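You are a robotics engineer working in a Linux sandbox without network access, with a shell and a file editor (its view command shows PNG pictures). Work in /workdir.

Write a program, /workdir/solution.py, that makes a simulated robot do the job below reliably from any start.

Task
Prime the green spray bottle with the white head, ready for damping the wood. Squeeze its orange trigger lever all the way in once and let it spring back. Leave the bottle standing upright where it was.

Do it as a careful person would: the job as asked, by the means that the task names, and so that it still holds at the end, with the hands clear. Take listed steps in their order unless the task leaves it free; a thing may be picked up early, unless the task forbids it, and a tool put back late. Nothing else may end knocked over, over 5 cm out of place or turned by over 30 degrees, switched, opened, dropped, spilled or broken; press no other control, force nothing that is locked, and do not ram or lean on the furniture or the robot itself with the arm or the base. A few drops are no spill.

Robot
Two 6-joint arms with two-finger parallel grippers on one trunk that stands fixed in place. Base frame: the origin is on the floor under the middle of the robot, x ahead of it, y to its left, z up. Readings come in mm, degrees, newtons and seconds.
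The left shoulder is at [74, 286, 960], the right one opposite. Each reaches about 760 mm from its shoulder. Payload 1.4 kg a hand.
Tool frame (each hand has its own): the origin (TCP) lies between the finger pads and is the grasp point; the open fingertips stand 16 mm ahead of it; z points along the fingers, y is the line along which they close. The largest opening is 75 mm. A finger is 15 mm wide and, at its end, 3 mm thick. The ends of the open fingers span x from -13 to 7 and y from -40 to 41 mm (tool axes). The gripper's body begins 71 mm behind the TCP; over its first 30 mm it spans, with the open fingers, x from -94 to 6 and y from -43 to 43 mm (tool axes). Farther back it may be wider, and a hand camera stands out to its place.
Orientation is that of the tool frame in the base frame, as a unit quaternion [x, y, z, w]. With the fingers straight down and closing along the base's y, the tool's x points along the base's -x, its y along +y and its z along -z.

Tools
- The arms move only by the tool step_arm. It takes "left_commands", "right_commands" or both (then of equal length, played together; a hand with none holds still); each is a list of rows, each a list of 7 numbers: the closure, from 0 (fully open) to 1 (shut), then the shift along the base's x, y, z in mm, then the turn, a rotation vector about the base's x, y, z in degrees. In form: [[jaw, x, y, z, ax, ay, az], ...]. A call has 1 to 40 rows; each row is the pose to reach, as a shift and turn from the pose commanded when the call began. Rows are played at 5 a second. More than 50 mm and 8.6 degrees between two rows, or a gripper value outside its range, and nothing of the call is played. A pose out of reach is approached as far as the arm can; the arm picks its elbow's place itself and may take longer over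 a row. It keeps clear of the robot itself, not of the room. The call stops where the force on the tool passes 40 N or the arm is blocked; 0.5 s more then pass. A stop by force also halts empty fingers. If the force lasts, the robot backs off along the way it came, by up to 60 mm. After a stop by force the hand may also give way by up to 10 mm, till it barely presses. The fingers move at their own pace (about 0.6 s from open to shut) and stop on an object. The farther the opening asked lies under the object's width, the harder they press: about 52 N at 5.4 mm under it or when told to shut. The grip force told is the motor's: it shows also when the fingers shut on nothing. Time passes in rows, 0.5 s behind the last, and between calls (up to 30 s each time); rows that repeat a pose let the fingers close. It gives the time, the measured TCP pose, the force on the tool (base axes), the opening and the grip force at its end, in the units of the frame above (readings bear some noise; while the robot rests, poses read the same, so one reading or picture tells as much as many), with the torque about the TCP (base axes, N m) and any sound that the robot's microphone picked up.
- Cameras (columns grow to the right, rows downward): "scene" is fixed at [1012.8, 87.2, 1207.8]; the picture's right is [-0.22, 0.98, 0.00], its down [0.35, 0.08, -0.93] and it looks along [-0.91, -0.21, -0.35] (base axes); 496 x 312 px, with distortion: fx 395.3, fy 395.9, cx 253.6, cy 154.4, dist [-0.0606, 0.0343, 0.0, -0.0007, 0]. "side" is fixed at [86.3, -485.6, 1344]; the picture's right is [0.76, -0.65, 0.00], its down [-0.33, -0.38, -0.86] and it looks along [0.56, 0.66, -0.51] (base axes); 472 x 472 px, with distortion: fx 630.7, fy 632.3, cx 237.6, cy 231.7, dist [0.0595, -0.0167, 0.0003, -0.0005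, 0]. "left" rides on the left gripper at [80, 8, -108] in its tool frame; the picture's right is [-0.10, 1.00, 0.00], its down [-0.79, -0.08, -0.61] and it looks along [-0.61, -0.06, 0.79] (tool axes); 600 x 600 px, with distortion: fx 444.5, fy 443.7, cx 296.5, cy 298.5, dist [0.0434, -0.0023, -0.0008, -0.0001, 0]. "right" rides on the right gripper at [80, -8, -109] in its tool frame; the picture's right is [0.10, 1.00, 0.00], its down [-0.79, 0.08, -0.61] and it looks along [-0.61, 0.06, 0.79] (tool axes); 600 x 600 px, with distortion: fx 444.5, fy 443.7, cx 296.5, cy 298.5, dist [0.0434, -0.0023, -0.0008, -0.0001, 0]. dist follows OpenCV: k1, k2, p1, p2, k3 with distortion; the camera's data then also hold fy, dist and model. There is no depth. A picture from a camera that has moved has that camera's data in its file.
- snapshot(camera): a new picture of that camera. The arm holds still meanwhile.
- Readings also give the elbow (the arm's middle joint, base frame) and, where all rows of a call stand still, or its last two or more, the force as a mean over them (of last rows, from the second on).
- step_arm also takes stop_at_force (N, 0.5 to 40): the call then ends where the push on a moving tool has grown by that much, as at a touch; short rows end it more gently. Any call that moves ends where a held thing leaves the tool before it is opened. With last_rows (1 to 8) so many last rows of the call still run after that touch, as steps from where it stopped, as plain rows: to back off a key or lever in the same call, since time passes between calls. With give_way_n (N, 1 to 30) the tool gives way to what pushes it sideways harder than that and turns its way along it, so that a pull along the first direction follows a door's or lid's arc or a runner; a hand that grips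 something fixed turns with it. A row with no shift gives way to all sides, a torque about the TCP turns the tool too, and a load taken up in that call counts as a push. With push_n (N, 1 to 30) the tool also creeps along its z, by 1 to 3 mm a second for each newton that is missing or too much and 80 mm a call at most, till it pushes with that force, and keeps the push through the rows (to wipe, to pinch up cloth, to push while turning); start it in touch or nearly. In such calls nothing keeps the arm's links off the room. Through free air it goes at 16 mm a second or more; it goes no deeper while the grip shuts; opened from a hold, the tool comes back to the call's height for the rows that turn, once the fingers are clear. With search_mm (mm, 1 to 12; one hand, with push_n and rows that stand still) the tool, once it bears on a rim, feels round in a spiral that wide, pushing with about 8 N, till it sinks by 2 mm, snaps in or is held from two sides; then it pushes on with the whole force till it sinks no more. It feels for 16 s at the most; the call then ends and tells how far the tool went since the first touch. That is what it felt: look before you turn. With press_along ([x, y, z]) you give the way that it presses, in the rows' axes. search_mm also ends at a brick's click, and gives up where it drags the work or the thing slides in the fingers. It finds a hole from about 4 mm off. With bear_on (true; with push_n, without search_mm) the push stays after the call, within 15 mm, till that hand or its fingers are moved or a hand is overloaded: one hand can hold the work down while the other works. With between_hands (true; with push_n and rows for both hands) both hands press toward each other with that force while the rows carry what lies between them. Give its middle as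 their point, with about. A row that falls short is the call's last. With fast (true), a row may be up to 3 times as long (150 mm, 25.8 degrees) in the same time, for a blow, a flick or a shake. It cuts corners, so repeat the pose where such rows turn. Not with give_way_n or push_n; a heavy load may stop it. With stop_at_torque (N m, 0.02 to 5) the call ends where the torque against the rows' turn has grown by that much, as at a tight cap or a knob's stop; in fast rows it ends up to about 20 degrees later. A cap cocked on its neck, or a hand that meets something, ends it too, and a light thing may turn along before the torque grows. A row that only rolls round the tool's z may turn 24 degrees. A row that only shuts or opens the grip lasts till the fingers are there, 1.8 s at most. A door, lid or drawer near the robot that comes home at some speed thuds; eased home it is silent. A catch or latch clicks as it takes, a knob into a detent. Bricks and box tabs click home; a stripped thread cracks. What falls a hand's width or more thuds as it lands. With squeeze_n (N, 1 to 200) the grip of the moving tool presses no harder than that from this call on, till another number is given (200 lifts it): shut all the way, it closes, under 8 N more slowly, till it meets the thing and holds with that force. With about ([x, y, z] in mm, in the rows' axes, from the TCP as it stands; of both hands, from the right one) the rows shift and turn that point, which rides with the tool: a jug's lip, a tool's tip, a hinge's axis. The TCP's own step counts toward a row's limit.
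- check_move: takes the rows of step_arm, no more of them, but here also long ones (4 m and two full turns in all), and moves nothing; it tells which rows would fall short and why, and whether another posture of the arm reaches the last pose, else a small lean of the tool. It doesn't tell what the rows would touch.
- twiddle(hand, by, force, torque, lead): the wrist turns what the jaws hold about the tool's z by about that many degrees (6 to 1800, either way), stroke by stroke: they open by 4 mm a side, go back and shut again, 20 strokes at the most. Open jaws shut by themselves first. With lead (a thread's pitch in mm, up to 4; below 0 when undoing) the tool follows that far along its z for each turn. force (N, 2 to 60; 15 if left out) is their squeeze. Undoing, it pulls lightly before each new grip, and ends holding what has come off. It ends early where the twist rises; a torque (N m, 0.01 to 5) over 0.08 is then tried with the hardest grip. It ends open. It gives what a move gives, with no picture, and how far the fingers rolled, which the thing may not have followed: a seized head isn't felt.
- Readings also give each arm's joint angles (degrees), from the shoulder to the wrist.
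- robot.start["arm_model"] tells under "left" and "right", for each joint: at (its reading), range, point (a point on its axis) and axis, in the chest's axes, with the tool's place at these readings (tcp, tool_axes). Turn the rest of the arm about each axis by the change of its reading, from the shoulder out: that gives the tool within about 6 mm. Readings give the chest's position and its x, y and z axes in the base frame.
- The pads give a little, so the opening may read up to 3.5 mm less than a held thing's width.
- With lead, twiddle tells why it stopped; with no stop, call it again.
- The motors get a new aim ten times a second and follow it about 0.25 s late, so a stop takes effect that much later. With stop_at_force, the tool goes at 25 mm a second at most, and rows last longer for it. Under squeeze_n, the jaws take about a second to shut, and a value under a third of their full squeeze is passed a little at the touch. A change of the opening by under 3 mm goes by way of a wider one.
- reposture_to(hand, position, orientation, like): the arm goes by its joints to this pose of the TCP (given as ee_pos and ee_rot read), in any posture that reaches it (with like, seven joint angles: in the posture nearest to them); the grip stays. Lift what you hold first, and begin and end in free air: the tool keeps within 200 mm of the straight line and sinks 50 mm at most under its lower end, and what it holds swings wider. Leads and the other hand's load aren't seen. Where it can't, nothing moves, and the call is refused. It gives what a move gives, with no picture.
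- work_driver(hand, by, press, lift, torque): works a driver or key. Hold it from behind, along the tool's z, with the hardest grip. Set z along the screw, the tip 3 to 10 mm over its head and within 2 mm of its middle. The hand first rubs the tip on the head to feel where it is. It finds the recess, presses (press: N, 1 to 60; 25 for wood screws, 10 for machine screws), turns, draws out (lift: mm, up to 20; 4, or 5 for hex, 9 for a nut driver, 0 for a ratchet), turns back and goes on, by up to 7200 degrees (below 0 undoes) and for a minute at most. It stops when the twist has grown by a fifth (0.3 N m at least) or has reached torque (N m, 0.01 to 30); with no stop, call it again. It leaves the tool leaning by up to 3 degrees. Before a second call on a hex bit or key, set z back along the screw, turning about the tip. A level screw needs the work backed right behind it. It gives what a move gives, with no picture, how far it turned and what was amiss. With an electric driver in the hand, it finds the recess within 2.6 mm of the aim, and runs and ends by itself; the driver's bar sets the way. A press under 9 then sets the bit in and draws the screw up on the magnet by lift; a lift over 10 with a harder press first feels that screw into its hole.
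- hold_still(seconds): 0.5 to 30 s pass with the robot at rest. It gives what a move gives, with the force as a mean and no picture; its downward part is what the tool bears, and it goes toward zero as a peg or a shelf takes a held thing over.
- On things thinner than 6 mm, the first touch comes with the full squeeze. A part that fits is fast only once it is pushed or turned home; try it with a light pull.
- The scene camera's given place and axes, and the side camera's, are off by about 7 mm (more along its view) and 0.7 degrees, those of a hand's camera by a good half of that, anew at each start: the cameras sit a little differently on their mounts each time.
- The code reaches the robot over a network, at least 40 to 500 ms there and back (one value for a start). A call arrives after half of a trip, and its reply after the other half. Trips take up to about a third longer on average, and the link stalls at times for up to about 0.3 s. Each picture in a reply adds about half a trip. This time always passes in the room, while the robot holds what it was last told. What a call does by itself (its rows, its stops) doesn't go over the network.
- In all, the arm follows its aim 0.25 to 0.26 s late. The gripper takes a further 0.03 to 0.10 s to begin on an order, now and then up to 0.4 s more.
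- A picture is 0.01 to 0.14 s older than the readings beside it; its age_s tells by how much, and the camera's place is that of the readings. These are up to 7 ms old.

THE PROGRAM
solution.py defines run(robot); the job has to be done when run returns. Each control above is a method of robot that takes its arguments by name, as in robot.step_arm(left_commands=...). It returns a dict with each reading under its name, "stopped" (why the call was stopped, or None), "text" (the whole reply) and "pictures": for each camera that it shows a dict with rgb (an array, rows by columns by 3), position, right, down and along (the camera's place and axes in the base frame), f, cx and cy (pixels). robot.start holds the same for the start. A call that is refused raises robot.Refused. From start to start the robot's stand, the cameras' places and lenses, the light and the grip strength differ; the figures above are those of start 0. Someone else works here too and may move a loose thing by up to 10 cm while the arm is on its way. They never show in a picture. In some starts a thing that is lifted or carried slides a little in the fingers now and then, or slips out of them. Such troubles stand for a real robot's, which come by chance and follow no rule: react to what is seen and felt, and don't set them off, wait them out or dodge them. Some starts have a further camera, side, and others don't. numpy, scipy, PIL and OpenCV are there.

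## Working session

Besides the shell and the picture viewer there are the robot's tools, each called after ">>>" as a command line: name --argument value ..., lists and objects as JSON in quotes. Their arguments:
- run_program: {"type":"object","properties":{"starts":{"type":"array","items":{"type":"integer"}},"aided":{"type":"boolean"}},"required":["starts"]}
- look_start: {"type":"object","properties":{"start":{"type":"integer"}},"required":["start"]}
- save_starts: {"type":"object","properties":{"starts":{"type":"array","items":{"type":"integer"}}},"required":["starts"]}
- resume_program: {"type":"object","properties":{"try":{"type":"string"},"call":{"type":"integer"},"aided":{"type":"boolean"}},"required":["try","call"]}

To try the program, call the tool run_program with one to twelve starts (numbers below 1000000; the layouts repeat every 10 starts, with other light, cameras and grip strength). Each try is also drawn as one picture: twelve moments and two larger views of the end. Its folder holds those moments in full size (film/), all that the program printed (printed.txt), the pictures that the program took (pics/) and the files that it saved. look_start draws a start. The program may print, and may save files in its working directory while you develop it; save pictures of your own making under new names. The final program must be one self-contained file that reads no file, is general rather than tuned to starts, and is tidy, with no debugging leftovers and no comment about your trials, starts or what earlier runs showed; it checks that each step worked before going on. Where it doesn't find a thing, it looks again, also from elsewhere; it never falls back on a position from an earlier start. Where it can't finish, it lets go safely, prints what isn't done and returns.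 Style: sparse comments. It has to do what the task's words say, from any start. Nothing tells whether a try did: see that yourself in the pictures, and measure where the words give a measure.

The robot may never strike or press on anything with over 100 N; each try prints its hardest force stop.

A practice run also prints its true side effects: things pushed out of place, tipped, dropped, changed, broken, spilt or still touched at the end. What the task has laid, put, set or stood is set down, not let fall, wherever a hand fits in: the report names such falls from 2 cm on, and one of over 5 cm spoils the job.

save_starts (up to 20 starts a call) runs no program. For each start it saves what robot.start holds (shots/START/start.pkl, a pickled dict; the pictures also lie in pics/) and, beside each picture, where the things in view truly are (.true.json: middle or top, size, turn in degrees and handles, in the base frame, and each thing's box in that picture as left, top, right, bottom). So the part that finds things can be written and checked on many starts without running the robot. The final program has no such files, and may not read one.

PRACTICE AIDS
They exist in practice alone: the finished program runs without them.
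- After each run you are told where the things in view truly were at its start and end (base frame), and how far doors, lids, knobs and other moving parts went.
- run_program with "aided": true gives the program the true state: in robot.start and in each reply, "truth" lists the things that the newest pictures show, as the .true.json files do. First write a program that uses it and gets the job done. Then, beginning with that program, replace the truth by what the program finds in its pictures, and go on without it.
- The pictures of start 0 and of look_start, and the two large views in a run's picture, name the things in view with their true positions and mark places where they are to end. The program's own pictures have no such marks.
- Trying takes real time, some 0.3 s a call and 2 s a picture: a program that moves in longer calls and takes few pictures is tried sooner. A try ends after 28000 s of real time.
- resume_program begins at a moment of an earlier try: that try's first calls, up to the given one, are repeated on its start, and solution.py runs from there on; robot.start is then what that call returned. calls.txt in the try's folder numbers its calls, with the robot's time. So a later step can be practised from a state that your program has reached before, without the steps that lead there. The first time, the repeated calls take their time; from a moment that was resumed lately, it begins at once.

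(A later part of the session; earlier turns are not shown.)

>>> run_program --starts '[0,1,2,3,4,5]'

```text
start 0: the program ran to its end; ended at 67 s after 29 calls; force stops 0; side effects: none; picture: runs/008_start0/film.png
truly, at the start (base frame, mm): water spray bottle trigger middle [565.0, -61.0, 980.0], turned to -0.0 degrees (shut 0.0, open 20.0); water spray bottle middle [565.0, -92.0, 912.0], turned -90.0 degrees
truly, at the end (base frame, mm): water spray bottle trigger middle [564.0, -58.0, 980.0], turned to -0.0 degrees (shut 0.0, open 20.0); water spray bottle middle [564.0, -89.0, 912.0], turned -89.0 degrees; right long clamp screw handle middle [806.0, -177.0, 852.0], turned to -0.0 degrees (shut -3024.0, open 1080.0); left long clamp screw handle middle [801.0, 132.0, 852.0], turned to 0.0 degrees (shut -3888.0, open 216.0); pine scrap middle [740.0, -380.0, 809.0], turned -20.0 degrees
truly, parts that move: water spray bottle trigger turns from 0 (shut) to 20 (open) degrees: -0 at the start, -0 to 20 on the way, -0 at the end; right long clamp screw handle turns from -3024 (shut) to 1080 (open) degrees: -0 at the start, -0 to -0 on the way, -0 at the end; left long clamp screw handle turns from -3888 (shut) to 216 (open) degrees: 0 at the start, 0 to 0 on the way, 0 at the end; right long clamp clutch tab turns from 0 (shut) to 9 (open) degrees: -0 at the start, -0 to -0 on the way, -0 at the end; right long clamp sliding jaw slides from 68 (shut) to 1000 (open) mm: 871.4 at the start, 871.4 to 871.4 on the way, 871.4 at the end; left long clamp clutch tab turns from 0 (shut) to 9 (open) degrees: -0 at the start, -0 to -0 on the way, -0 at the end; left long clamp sliding jaw slides from 68 (shut) to 1000 (open) mm: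 876.5 at the start, 876.5 to 876.5 on the way, 876.5 at the end; left long clamp swivel pad slides from -27 (shut) to 2 (open) mm: 0 at the start, 0 to 0 on the way, 0 at the end
956. ] [87.6  0.4 -1.3]
   move right [483.5 -86.8 934. ] err [ 0.7  1.6 -0.2] [-0.3  0.1 -0.3] [ 40.3  22.5   0.  135.2 -61.2 132.8   2.8]
look gap 95.4 up 8.3 side -7.6 edge -72.8 askew [-1.2  8.3  2.7] match 0.70 [ 577.8 -102.8  953.4] [84.5 -3.4 -0.1]
   move right [530.2 -82.8 930.4] err [2.8 0.5 2.1] [ 0.4 -0.5 -0. ] [ 37.6  36.6   0.  126.  -77.9 133.1  -3. ]
look gap 51.5 up 1.4 side -1.2 edge -42.4 askew [ 1.6 -0.2 -0. ] match 0.56 [ 579.8 -100.5  954.7] [84.5 -3.7 -1.3]
   move right [556.6 -82.3 932.5] err [3.2 1.5 1.9] [ 0.4 -0.6  0. ] [ 35.5  39.3   0.  120.1 -75.3 130.8  -4.4]
look gap 22.6 up -0.8 side 0.8 edge -20.0 askew [-0.9 -4.2 -0.5] match 0.59 [578.8 -99.6 955.3] [85.1 -0.1  0. ]
   move right [575.3 -81.9 931.2] err [ 2.8  2.6 -2.1] [-0.5 -0.1  0. ] [ 33.6  38.2   0.  115.5 -64.  128.4  -0.6]
look gap 3.2 up -3.7 side 3.6 edge -6.4 askew [-0.6 -0.5 -0.9] match 0.52 [ 578.3 -100.3  956.8] [86.   0.3  0.1]
   move right [580.4 -83.7 938.1] err [2.2 2.  3.3] [ 0.5 -0.3  0. ] [ 33.   37.8   0.  114.6 -63.1 127.9  -0.4]
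look gap -2.0 up 3.4 side 2.4 edge 5.1 askew [-0.3 -1.  -1.1] match 0.54 [ 578.4 -100.6  956.6] [86.2  0.4  0.3]
   move right [580.7 -85.2 938.8] err [2.4 0.7 4.1] [ 0.2 -0.3 -0.1] [ 32.9  37.8   0.  114.8 -63.7 127.8  -0.4]
look gap -2.6 up 4.2 side 0.9 edge 6.4 askew [-0.  -1.5 -1.3] match 0.55 [ 578.3 -100.5  956.6] [86.3  0.6  0.2]
   move right [578.4 -85.6 938.3] err [0.4 0.3 3.7] [ 0.2 -0.3  0.1] [ 33.   37.8   0.  115.5 -64.8 127.9  -0.4]
look gap -0.7 up 3.8 side -0.8 edge 4.4 askew [ 0.2 -1.7 -1.3] match 0.57 [578.  -99.4 956.4] [86.5  0.5  0.3]
   move right [577.9 -84.6 935.2] err [0.2 0.2 0.7] [-0.1  0.   0.1] [ 33.1  38.3   0.  115.6 -65.4 127.9  -0.4]
look gap -0.9 up 0.7 side -0.7 edge 1.5 askew [ 0.2 -2.1 -1.6] match 0.59 [577.5 -98.5 956.4] [86.8  0.9  0.2]
   jaws [577.8 -87.8 934.2] 51.1 20.4 None
None
shut 51.1 20.4 (np.float64(22.1), np.float64(0.62), array([0.7, 1.8, 0.2]), array([0.3, 0.2, 1.1]))
   jaws [577.8 -87.9 934.1] 50.6 30.1 None
None
hard 50.6 30.1 (np.float64(22.2), np.float64(0.67), array([1. , 1.7, 0.5]), array([0.5, 0.1, 0.8]))
   jaws [578.  -84.2 934.2] 74.7 0.1 None
open 74.7 0.1 (np.float64(1.1), np.float64(0.62), array([-1. ,  2.7, -1.1]), array([0.1, 0.3, 0.7]))
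   move right [458.8 -74.1 931. ] err [ 0.4  0.4 -0.2] [ 0.1  0.2 -0.1] [ 45.8  27.9   0.  138.6 -78.5 140.4  -0.6]
away 74.7 0.2 (np.float64(1.8), np.float64(0.71), array([-4.2,  2.4, -6. ]), array([-0.2, -1.7,  1.1]))

start 1: the program ran to its end; ended at 41 s after 21 calls; force stops 0; side effects: none; picture: runs/008_start1/film.png
truly, at the start (base frame, mm): water spray bottle trigger middle [665.0, -11.0, 980.0], turned to -0.0 degrees (shut 0.0, open 20.0); water spray bottle middle [665.0, -42.0, 912.0], turned -90.0 degrees
truly, at the end (base frame, mm): water spray bottle trigger middle [665.0, -7.0, 980.0], turned to -0.0 degrees (shut 0.0, open 20.0); water spray bottle middle [665.0, -38.0, 912.0], turned -90.0 degrees; right long clamp screw handle middle [906.0, -127.0, 852.0], turned to -0.0 degrees (shut -3024.0, open 1080.0); right long clamp clutch tab middle [950.0, -177.0, 853.0], turned to -0.0 degrees (shut 0.0, open 9.0); pine scrap middle [840.0, -330.0, 809.0], turned -20.0 degrees
truly, parts that move: water spray bottle trigger turns from 0 (shut) to 20 (open) degrees: -0 at the start, -0 to 20 on the way, -0 at the end; right long clamp screw handle turns from -3024 (shut) to 1080 (open) degrees: -0 at the start, -0 to -0 on the way, -0 at the end; left long clamp screw handle turns from -3888 (shut) to 216 (open) degrees: 0 at the start, 0 to 0 on the way, 0 at the end; right long clamp clutch tab turns from 0 (shut) to 9 (open) degrees: -0 at the start, -0 to -0 on the way, -0 at the end; right long clamp sliding jaw slides from 68 (shut) to 1000 (open) mm: 871.4 at the start, 871.4 to 871.4 on the way, 871.4 at the end; near cross clamp sliding jaw slides from 68 (shut) to 1000 (open) mm: 458.2 at the start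, 458.2 to 458.2 on the way, 458.2 at the end
   move left [ 263.1  301.6 1015.3] err [ 2.8  1.6 -1.1] [ 0.3 -0.5  0.1] [  0.3  -5.2   0.  101.5  83.5  91.    0.3]
   move right [493.1 -33.1 958.3] err [ 1.6 -0.2  4.5] [ 0.3 -0.5  0. ] [ 43.4  20.    0.  117.7 -28.1 131.8  13.7]
look gap 170.2 up 8.5 side -4.5 edge -136.1 askew [-1.7 15.4  2.2] match 0.77 [663.6 -49.8 973.8] [88.  -0.9  2.3]
   move right [543.6 -27.7 947.6] err [ 0.2  2.4 -3.1] [-0.4  0.   0.2] [ 40.3  31.4   0.  111.8 -43.3 131.4   8.5]
look gap 121.2 up -2.1 side 8.8 edge -105.2 askew [-0.4  8.6 -1. ] match 0.56 [665.  -53.2 973.3] [89.5 -1.3  2.5]
   move right [594.5 -37.3 947.7] err [ 1.  -0.3 -2.7] [-0.4  0.2 -0. ] [ 35.4  40.2   0.  105.4 -55.  125.9   2.5]
look gap 70.0 up -1.6 side -4.7 edge -61.1 askew [-0.6  3.1  2.8] match 0.61 [663.6 -52.2 974. ] [86.8 -2.8  2.7]
   move right [627.  -33.5 950. ] err [ 0.9  1.  -1. ] [ 0.1 -0.1  0.2] [ 34.4  47.1   0.   95.6 -56.2 127.4   0.8]
look gap 38.2 up 0.8 side 0.2 edge -31.7 askew [-0.6  1.5  1.5] match 0.58 [663.2 -52.5 973.1] [85.6 -4.5  3.3]
   move right [646.1 -34.6 950.4] err [ 2.   0.4 -0.1] [ 0.1 -0.1 -0.6] [ 33.2  50.    0.   89.9 -53.5 126.8   0.8]
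look gap 19.6 up -0.9 side 0.4 edge -17.6 askew [-0.4  1.1  0.7] match 0.58 [663.8 -52.3 973.7] [85.8 -4.2  3.2]
   move right [666.8 -35.  953.7] err [1.3 1.6 1.1] [-0.2  0.  -0. ] [ 32.   52.8   0.   83.4 -49.8 125.5   0.8]
look gap -1.1 up 1.4 side 1.4 edge 2.3 askew [-0.4  0.5 -0.1] match 0.57 [664.5 -51.9 973.3] [86.6 -3.6  3.1]
   jaws [668.6 -38.8 952.3] 51.9 19.6 None
None
shut 51.9 19.6 (np.float64(22.1), np.float64(0.59), array([-1.8,  2.5, -0.2]), array([0.4, 0.2, 1.1]))
   jaws [668.7 -38.9 952.3] 51.4 30.4 None
None
hard 51.4 30.4 (np.float64(22.3), np.float64(0.62), array([-2.4,  2.3, -0.7]), array([0.5, 0. , 0.9]))
   jaws [668.8 -35.  951.7] 75.0 0.1 None
open 75.0 0.1 (np.float64(1.4), np.float64(0.65), array([-2.7,  5. , -0.8]), array([0.1, 0.6, 0.5]))
   move right [550.7 -27.8 942.3] err [ 1.6  0.6 -3.3] [-0.2  0.7 -0.4] [ 41.   39.3   0.  113.1 -65.5 134.5   0.1]
away 75.0 0.0 (np.float64(-0.1), np.float64(0.76), array([-2.3,  7. ,  1.8]), array([-0.5,  0.1,  0.3]))

start 2: the program ran to its end; ended at 53 s after 23 calls; force stops 0; side effects: none; picture: runs/008_start2/film.png
truly, at the start (base frame, mm): water spray bottle trigger middle [565.0, -11.0, 980.0], turned to -0.0 degrees (shut 0.0, open 20.0); water spray bottle middle [565.0, -42.0, 912.0], turned -90.0 degrees
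truly, at the end (base frame, mm): water spray bottle trigger middle [565.0, -8.0, 980.0], turned to -0.0 degrees (shut 0.0, open 20.0); water spray bottle middle [565.0, -39.0, 912.0], turned -90.0 degrees; right long clamp screw handle middle [806.0, -127.0, 852.0], turned to -0.0 degrees (shut -3024.0, open 1080.0); left long clamp screw handle middle [801.0, 182.0, 852.0], turned to 0.0 degrees (shut -3888.0, open 216.0)
truly, parts that move: water spray bottle trigger turns from 0 (shut) to 20 (open) degrees: -0 at the start, -0 to 20 on the way, -0 at the end; right long clamp screw handle turns from -3024 (shut) to 1080 (open) degrees: -0 at the start, -0 to -0 on the way, -0 at the end; left long clamp screw handle turns from -3888 (shut) to 216 (open) degrees: 0 at the start, 0 to 0 on the way, 0 at the end; right long clamp clutch tab turns from 0 (shut) to 9 (open) degrees: -0 at the start, -0 to -0 on the way, -0 at the end
   move left [ 307.3  301.3 1013.7] err [ 1.   1.5 -3.6] [0.1 0.6 0.2] [-0.4  5.2  0.  91.6 83.9 89.8 -0.2]
   move right [393.5 -45.9 959.2] err [0.2 0.9 2.8] [ 0.5 -0.5  0.2] [ 54.1   4.8   0.  135.5 -26.6 141.4  19.5]
look gap 175.2 up 50.0 side -17.5 edge -98.9 askew [ 3.5 23.1  4. ] match 0.60 [571.6 -56.3 958. ] [85.7 -8.5 -2.8]
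   move right [450.6 -37.2 911. ] err [-0.9 -2.9 -5.7] [-1.   0.2 -0.3] [ 51.   33.7   0.  132.2 -75.3 145.6  -2.7]
look gap 127.7 up -17.4 side -10.9 edge -125.9 askew [0.3 4.4 1.2] match 0.51 [575.4 -51.6 959.4] [83.9 -3.7 -3.5]
   move right [501.8 -28.8 932.1] err [1.5 1.7 0.9] [ 0.  -0.3  0. ] [ 46.6  37.    0.  121.  -71.1 142.5  -5.4]
look gap 75.3 up -0.6 side 0.5 edge -64.6 askew [-0.2  1.6  0.2] match 0.77 [574.6 -50.7 960. ] [83.7 -3.2 -3. ]
   move right [536.7 -30.8 935.1] err [1.4 2.1 0.3] [ 0.2 -0.5 -0.2] [ 43.2  41.3   0.  114.3 -71.6 139.4  -7. ]
look gap 39.1 up -1.9 side 1.0 edge -35.1 askew [-0.3 -2.9 -0.2] match 0.61 [574.5 -49.5 960.3] [83.7 -0.8 -2.4]
   move right [556.7 -30.8 934.9] err [ 2.7  2.8 -2.5] [-0.2 -0.2 -0. ] [ 41.4  43.5   0.  110.  -69.6 137.7  -7. ]
look gap 18.8 up -3.5 side 2.9 edge -19.5 askew [-0.4 -4.3 -1.2] match 0.61 [575.  -48.7 961.1] [84.9  0.4 -2.5]
   move right [576.7 -34.6 930.7] err [ 1.5  0.6 -7.8] [-0.6  0.2  0. ] [ 38.8  42.6   0.  106.1 -58.3 133.9  -2.9]
look gap -1.9 up -9.2 side 0.8 edge -7.6 askew [-0.6 -0.1 -0.9] match 0.62 [575.  -48.4 962.6] [85.8  0.7 -2.6]
   move right [575.5 -33.7 938.7] err [ 0.7  1.2 -1.3] [0.1 0.2 0.2] [ 38.9  41.1   0.  106.1 -56.6 133.9  -2.7]
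look gap -2.1 up -1.1 side 0.7 edge 0.6 askew [-0.6  0.3 -0.9] match 0.61 [573.5 -47.8 962.5] [86.1  0.4 -2.4]
   jaws [574.6 -38.5 938.1] 51.3 17.0 None
None
shut 51.3 17.0 (np.float64(22.5), np.float64(0.65), array([0.2, 1.7, 0.1]), array([0.4, 0.2, 0.4]))
   jaws [574.7 -38.4 938.1] 51.3 33.4 None
None
hard 51.3 33.4 (np.float64(22.6), np.float64(0.63), array([0.1, 1.8, 0. ]), array([0.4, 0.1, 0.7]))
   jaws [575.  -34.4 939.8] 74.6 0.1 None
open 74.6 0.1 (np.float64(1.1), np.float64(0.66), array([-0.9,  3.3, -1. ]), array([ 0.1,  0. , -0.2]))
   move right [456.7 -21.7 944.1] err [1.2 2.1 2.4] [ 0.9 -0.6  0. ] [ 51.8  29.    0.  127.6 -65.8 146.8  -1.8]
away 74.6 0.2 (np.float64(1.6), np.float64(0.76), array([-3.6, -0.6, -5.8]), array([-0.1, -1.5,  0.9]))

start 3: the program ran to its end; ended at 56 s after 25 calls; force stops 0; side effects: none; picture: runs/008_start3/film.png
truly, at the start (base frame, mm): water spray bottle trigger middle [565.0, -61.0, 980.0], turned to -0.0 degrees (shut 0.0, open 20.0); water spray bottle middle [565.0, -92.0, 912.0], turned -90.0 degrees
truly, at the end (base frame, mm): water spray bottle trigger middle [564.0, -60.0, 980.0], turned to -0.0 degrees (shut 0.0, open 20.0); water spray bottle middle [565.0, -90.0, 912.0], turned -90.0 degrees; left long clamp screw handle middle [801.0, 132.0, 852.0], turned to 0.0 degrees (shut -3888.0, open 216.0); pine scrap middle [740.0, -380.0, 809.0], turned -20.0 degrees
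truly, parts that move: water spray bottle trigger turns from 0 (shut) to 20 (open) degrees: -0 at the start, -0 to 20 on the way, -0 at the end; right long clamp screw handle turns from -3024 (shut) to 1080 (open) degrees: -0 at the start, -0 to -0 on the way, -0 at the end; left long clamp screw handle turns from -3888 (shut) to 216 (open) degrees: 0 at the start, 0 to 0 on the way, 0 at the end; right long clamp clutch tab turns from 0 (shut) to 9 (open) degrees: -0 at the start, -0 to -0 on the way, -0 at the end; right long clamp sliding jaw slides from 68 (shut) to 1000 (open) mm: 871.4 at the start, 871.4 to 871.4 on the way, 871.4 at the end; right long clamp swivel pad slides from -21 (shut) to 8 (open) mm: -0 at the start, -0 to -0 on the way, -0 at the end; near cross clamp sliding jaw slides from 68 (shut) to 1000 (open) mm: 458.2 at the start, 458.2 to 458.2 on the way, 458.2 at the end
ve right [399.6 -85.3 956.6] err [1.2 0.6 3.7] [ 0.6 -0.6 -0. ] [ 48.4  -0.3   0.  142.4 -31.1 136.2  16.1]
look gap 161.0 up 3.0 side -6.2 edge -133.9 askew [ 1.3 15.6  1.3] match 0.77 [561.  -96.6 979.1] [88.8 -1.2 -0.6]
   move right [450.2 -79.  953.1] err [ 0.4  1.1 -1.5] [-0.3 -0.2 -0.1] [ 44.6  14.3   0.  139.2 -55.6 135.7   4.8]
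look gap 106.8 up 14.5 side 24.7 edge -76.3 askew [ -0.4  14.  -11. ] match 0.78 [560.6 -99.7 977.4] [99.6 -8.6 -0. ]
   move right [499.  -95.1 941.4] err [-4.3  0.2 -5.1] [-1.   1.9 -1.1] [ 33.7  29.9   0.  140.4 -87.5 114.7  -5.1]
look gap 60.9 up -13.2 side -10.6 edge -65.0 askew [-1.3 -5.4 10.1] match 0.71 [ 560.  -100.3  977.9] [88.5 -1.2 -0.5]
   move right [500.5 -82.6 956.1] err [1.5 1.8 1.6] [-0.1 -0.4  0.2] [ 39.   25.1   0.  133.4 -70.6 130.2  -1.8]
look gap 61.2 up 6.6 side -4.7 edge -45.5 askew [-1.1  5.   3.1] match 0.78 [559.6 -97.2 978.2] [85.6 -6.4  0.3]
   move right [531.4 -78.5 957. ] err [2.5 1.5 4.3] [ 0.6 -0.3  0. ] [ 37.8  34.    0.  125.9 -78.9 131.9  -4.7]
look gap 30.8 up 4.6 side 4.5 edge -21.5 askew [ 1.  -1.6  0.7] match 0.57 [ 559.7 -100.2  977.1] [84.9 -5.2 -0.2]
   move right [532.3 -84.2 950.3] err [ 0.9 -1.2 -2.1] [-0.3  0.2 -0.3] [ 37.3  33.7   0.  125.9 -76.3 132.4  -4.6]
look gap 29.9 up -3.6 side -1.3 edge -28.9 askew [-0.4 -0.8 -0.7] match 0.60 [560.  -99.8 978. ] [85.4 -4.2 -0.1]
   move right [549.8 -83.6 962. ] err [1.8 0.6 7. ] [ 0.4 -0.7 -0.4] [ 36.   34.1   0.  121.7 -73.4 131.4  -4.6]
look gap 10.3 up 7.0 side 1.8 edge -1.8 askew [ 0.7 -4.3 -3.9] match 0.68 [ 560.2 -100.1  977.5] [88.1 -1.4 -0.7]
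   move right [562.1 -84.  955.3] err [ 1.9  1.8 -0. ] [ 0.2 -0.4  0.1] [ 33.5  32.7   0.  120.2 -65.1 125.3  -1.7]
look gap -1.3 up -0.9 side 1.6 edge 0.2 askew [ 0.  -0.4 -0.3] match 0.77 [560.8 -99.9 978.3] [88.5 -1.4 -0.5]
   jaws [563.  -88.3 955.2] 51.5 17.0 None
None
shut 51.5 17.0 (np.float64(22.8), np.float64(0.74), array([-1.8,  2.4, -2.8]), array([ 1.3, -1.4,  0.7]))
   jaws [562.9 -88.2 955.2] 51.3 34.7 None
None
hard 51.3 34.7 (np.float64(22.8), np.float64(0.7), array([-1.4,  2.6, -2.5]), array([ 1.3, -1.4,  0.4]))
   jaws [563.3 -84.4 956. ] 74.8 0.0 None
open 74.8 0.0 (np.float64(1.2), np.float64(0.64), array([-1.1,  2.7, -1.8]), array([ 0.6, -1.4, -0.3]))
   move right [444.3 -78.4 956.7] err [0.9 2.8 3.8] [ 0.5 -0.7  0.2] [ 46.2  20.2   0.  143.2 -76.7 137.5  -2.5]
away 74.8 0.0 (np.float64(1.7), np.float64(0.72), array([-3.7,  3.2, -3.5]), array([ 1. , -1.8,  1.8]))

start 4: the program ran to its end; ended at 42 s after 21 calls; force stops 0; side effects: none; picture: runs/008_start4/film.png
truly, at the start (base frame, mm): water spray bottle trigger middle [665.0, -11.0, 980.0], turned to -0.0 degrees (shut 0.0, open 20.0); water spray bottle middle [665.0, -42.0, 912.0], turned -90.0 degrees
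truly, at the end (base frame, mm): water spray bottle trigger middle [665.0, -9.0, 980.0], turned to -0.0 degrees (shut 0.0, open 20.0); water spray bottle middle [665.0, -39.0, 912.0], turned -90.0 degrees; right long clamp screw handle middle [906.0, -127.0, 852.0], turned to -0.0 degrees (shut -3024.0, open 1080.0); right long clamp clutch tab middle [950.0, -177.0, 853.0], turned to -0.0 degrees (shut 0.0, open 9.0); pine scrap middle [840.0, -330.0, 809.0], turned -20.0 degrees
truly, parts that move: water spray bottle trigger turns from 0 (shut) to 20 (open) degrees: -0 at the start, -0 to 20 on the way, -0 at the end; right long clamp screw handle turns from -3024 (shut) to 1080 (open) degrees: -0 at the start, -0 to -0 on the way, -0 at the end; left long clamp screw handle turns from -3888 (shut) to 216 (open) degrees: 0 at the start, 0 to 0 on the way, 0 at the end; right long clamp clutch tab turns from 0 (shut) to 9 (open) degrees: -0 at the start, -0 to -0 on the way, -0 at the end; right long clamp sliding jaw slides from 68 (shut) to 1000 (open) mm: 871.4 at the start, 871.4 to 871.4 on the way, 871.4 at the end; right long clamp swivel pad slides from -21 (shut) to 8 (open) mm: -0 at the start, -0 to -0 on the way, -0 at the end; left long clamp sliding jaw slides from 68 (shut) to 1000 (open) mm: 876.5 at the start, 876.5 to 876.5 on the way, 876.5 at the end; left long clamp swivel pad slides from -27 (shut) to 2 (open) mm: 0 at the start, 0 to 0 on the way, 0 at the end
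   move left [ 301.9  302.9 1017.3] err [-3.3  2.9 -2. ] [0.6 1.  0.1] [-0.9  3.9  0.  92.2 84.4 89.5 -0.9]
   move right [499.2 -37.6 956.2] err [0.9 0.7 5.3] [ 0.7 -0.9  0.1] [ 42.1  20.3   0.  118.4 -30.3 130.   12.8]
look gap 171.2 up 17.5 side -11.9 edge -128.0 askew [ 3.8 13.   2.6] match 0.82 [671.1 -47.6 957.8] [87.5  1.1 -2.8]
   move right [550.1 -28.6 935.5] err [ 0.8  0.2 -1.8] [-0.1 -0.1 -0. ] [ 40.2  33.9   0.  108.5 -39.9 132.7   5.5]
look gap 123.4 up -5.2 side 6.6 edge -110.1 askew [-0.1  7.9 -2.1] match 0.78 [674.8 -50.3 960.7] [89.2  1.4 -2.6]
   move right [601.1 -35.3 937.8] err [ 1.   0.4 -2. ] [-0.4  0.1 -0.2] [ 35.6  41.8   0.  101.5 -49.2 126.7  -0.6]
look gap 75.6 up 0.3 side -0.7 edge -64.0 askew [-1.2  4.9 -0.2] match 0.56 [676.9 -49.7 962. ] [89.  -1.5 -1.7]
   move right [636.8 -32.9 939.7] err [1.7 2.3 1.3] [ 0.2 -0.2 -0.1] [ 33.5  49.1   0.   93.1 -54.3 124.5  -2.7]
look gap 37.9 up -1.1 side 1.3 edge -33.3 askew [-0.  -1.3  2.5] match 0.73 [674.6 -50.3 963.5] [86.5 -0.4 -1.6]
   move right [656.8 -33.5 941. ] err [3.  1.7 0.1] [ 0.2 -0.3 -0.2] [ 32.3  52.1   0.   87.3 -52.  123.4  -2.7]
look gap 17.9 up -1.3 side 2.2 edge -16.5 askew [ 0.4 -2.5  1.5] match 0.60 [675.1 -50.3 964.7] [87.3  0.4 -1.8]
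   move right [676.5 -35.7 941.6] err [ 1.9  0.8 -0.7] [-0.  -0.2  0. ] [ 30.9  55.1   0.   81.2 -48.9 122.1  -2.7]
look gap -2.6 up -1.8 side 1.4 edge 0.4 askew [ 0.9 -3.9  1. ] match 0.69 [675.  -50.6 966.1] [87.8  1.7 -2.3]
   jaws [677.9 -39.3 937.8] 50.2 15.9 None
None
shut 50.2 15.9 (np.float64(21.6), np.float64(0.53), array([ 0.3,  3. , -1. ]), array([0.6, 1.1, 0.5]))
   jaws [678.8 -41.3 937.9] 49.3 32.3 None
None
hard 49.3 32.3 (np.float64(19.6), np.float64(0.49), array([-1.4,  0.1, -0.2]), array([ 2.5, -1.3, -0.5]))
   jaws [678.1 -36.7 937.2] 73.1 0.1 None
open 73.1 0.1 (np.float64(1.4), np.float64(0.7), array([-0.8,  3.8, -1.3]), array([-0. ,  0.6,  0.4]))
   move right [558.1 -32.4 931.4] err [-0.1  2.3 -2. ] [-0.   0.   0.3] [ 39.4  40.5   0.  113.2 -66.  130.   -3.4]
away 73.1 0.3 (np.float64(-2.9), np.float64(0.36), array([23.5,  4. ,  7.8]), array([ 1.4, -0.9,  0.3]))

start 5: the program ran to its end; ended at 56 s after 29 calls; force stops 0; side effects: none; picture: runs/008_start5/film.png
truly, at the start (base frame, mm): water spray bottle trigger middle [565.0, -11.0, 980.0], turned to -0.0 degrees (shut 0.0, open 20.0); water spray bottle middle [565.0, -42.0, 912.0], turned -90.0 degrees
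truly, at the end (base frame, mm): water spray bottle trigger middle [564.0, -10.0, 980.0], turned to -0.0 degrees (shut 0.0, open 20.0); water spray bottle middle [564.0, -41.0, 912.0], turned -90.0 degrees; right long clamp screw handle middle [806.0, -127.0, 852.0], turned to -0.0 degrees (shut -3024.0, open 1080.0); pine scrap middle [740.0, -330.0, 809.0], turned -20.0 degrees; right long clamp clutch tab middle [850.0, -177.0, 853.0], turned to -0.0 degrees (shut 0.0, open 9.0)
truly, parts that move: water spray bottle trigger turns from 0 (shut) to 20 (open) degrees: -0 at the start, -0 to 20 on the way, -0 at the end; right long clamp screw handle turns from -3024 (shut) to 1080 (open) degrees: -0 at the start, -0 to -0 on the way, -0 at the end; left long clamp screw handle turns from -3888 (shut) to 216 (open) degrees: 0 at the start, 0 to 0 on the way, 0 at the end; right long clamp clutch tab turns from 0 (shut) to 9 (open) degrees: -0 at the start, -0 to -0 on the way, -0 at the end; right long clamp sliding jaw slides from 68 (shut) to 1000 (open) mm: 871.4 at the start, 871.4 to 871.4 on the way, 871.4 at the end; left long clamp sliding jaw slides from 68 (shut) to 1000 (open) mm: 876.5 at the start, 876.5 to 876.5 on the way, 876.5 at the end; near cross clamp sliding jaw slides from 68 (shut) to 1000 (open) mm: 458.2 at the start, 458.2 to 458.2 on the way, 458.2 at the end; left long clamp swivel pad slides from -27 (shut) to 2 (open) mm: 0 at the start, 0 to 0 on the way, 0 at the end
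.4  6.1]
   move right [492.6 -29.2 963.4] err [ 1.   0.3 -1.6] [-0.3  0.  -0.3] [ 45.3  28.1   0.  126.9 -68.3 135.5   3.4]
look gap 58.8 up -2.5 side 2.7 edge -52.5 askew [ 0.2  0.4 -0.9] match 0.54 [551.4 -48.1 988.9] [90.8 -2.6  5.6]
   move right [519.6 -30.3 963.9] err [ 0.7  1.6 -3. ] [-0.7  0.1  0. ] [ 42.2  30.8   0.  122.3 -66.6 131.5   2.6]
look gap 31.4 up -2.5 side 2.5 edge -29.2 askew [-0.6 -0.   0. ] match 0.64 [551.1 -49.3 988.1] [90.8 -2.6  5.6]
   move right [536.8 -32.5 963.7] err [ 1.3  0.4 -3.2] [-0.2  0.1 -0.1] [ 40.3  32.4   0.  119.1 -64.8 129.8   2.6]
look gap 14.4 up -3.3 side 0.8 edge -15.6 askew [-0.8 -0.  -0.4] match 0.68 [551.5 -49.9 988.1] [91.2 -2.4  5.5]
   move right [552.1 -32.8 962.2] err [ 1.   0.6 -5.4] [-0.5  0.7 -0.1] [ 39.   34.1   0.  115.5 -62.1 128.5   2.6]
look gap -0.4 up -5.1 side 0.9 edge -4.7 askew [-1.3  0.8 -0.3] match 0.76 [551.7 -50.7 987.7] [91.  -2.6  5.6]
   move right [552.5 -33.2 958.2] err [ 1.   1.  -8.9] [-0.9  1.   0.4] [ 38.8  34.    0.  115.5 -60.7 128.    2.7]
look gap -0.8 up -9.6 side 0.4 edge -8.9 askew [-2.3  1.6  0.2] match 0.74 [551.5 -51.1 988.2] [90.9 -2.5  5.6]
   move right [551.2 -34.8 963.9] err [-0.1 -0.3 -3.8] [-0.2  0.3  0. ] [ 38.7  32.6   0.  115.7 -59.1 127.9   2.7]
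look gap 2.4 up -3.4 side -2.0 edge -5.5 askew [-3.4  4.1  1.5] match 0.74 [552.5 -50.1 988. ] [89.8 -4.7  6.5]
   move right [552.1 -33.4 970.1] err [-1.2 -0.2  2.4] [-0.1  0.2  0.2] [ 39.1  34.7   0.  116.  -66.5 129.4   2.7]
look gap -2.4 up 2.6 side -1.3 edge 4.6 askew [ 1.1 -1.5 -1.5] match 0.67 [550.1 -48.4 988.1] [91.3 -2.8  5.4]
   move right [550.5 -32.2 968.4] err [ 0.7 -0.3  0.9] [ 0.2 -0.3  0.1] [ 39.4  35.1   0.  116.2 -67.5 129.7   2.7]
look gap -1.0 up 0.8 side -0.2 edge 1.7 askew [ 1.3 -2.  -2. ] match 0.70 [550.  -48.5 988.2] [91.9 -2.6  5.4]
   jaws [550.1 -34.7 966.4] 52.0 16.8 None
None
shut 52.0 16.8 (np.float64(22.2), np.float64(0.69), array([-0.1,  1.9, -0.1]), array([-0.1,  0.4,  0.4]))
   jaws [550.1 -34.9 966.4] 51.8 29.3 None
None
hard 51.8 29.3 (np.float64(22.4), np.float64(0.7), array([0.7, 1.8, 0.3]), array([ 0.6, -1.4,  0.6]))
   jaws [549.6 -32.7 966.5] 75.1 0.1 None
open 75.1 0.1 (np.float64(0.8), np.float64(0.77), array([-1.1,  1.3, -1. ]), array([ 0.1, -0.1, -0.3]))
   move right [430.8 -30.3 957.5] err [0.8 1.2 1. ] [ 0.3 -0.2  0. ] [ 52.9  26.4   0.  138.1 -82.8 143.1   0. ]
away 75.1 0.2 (np.float64(1.8), np.float64(0.7), array([-3.5,  5.8, -0.9]), array([ 1.7, -1.7,  0.5]))
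```

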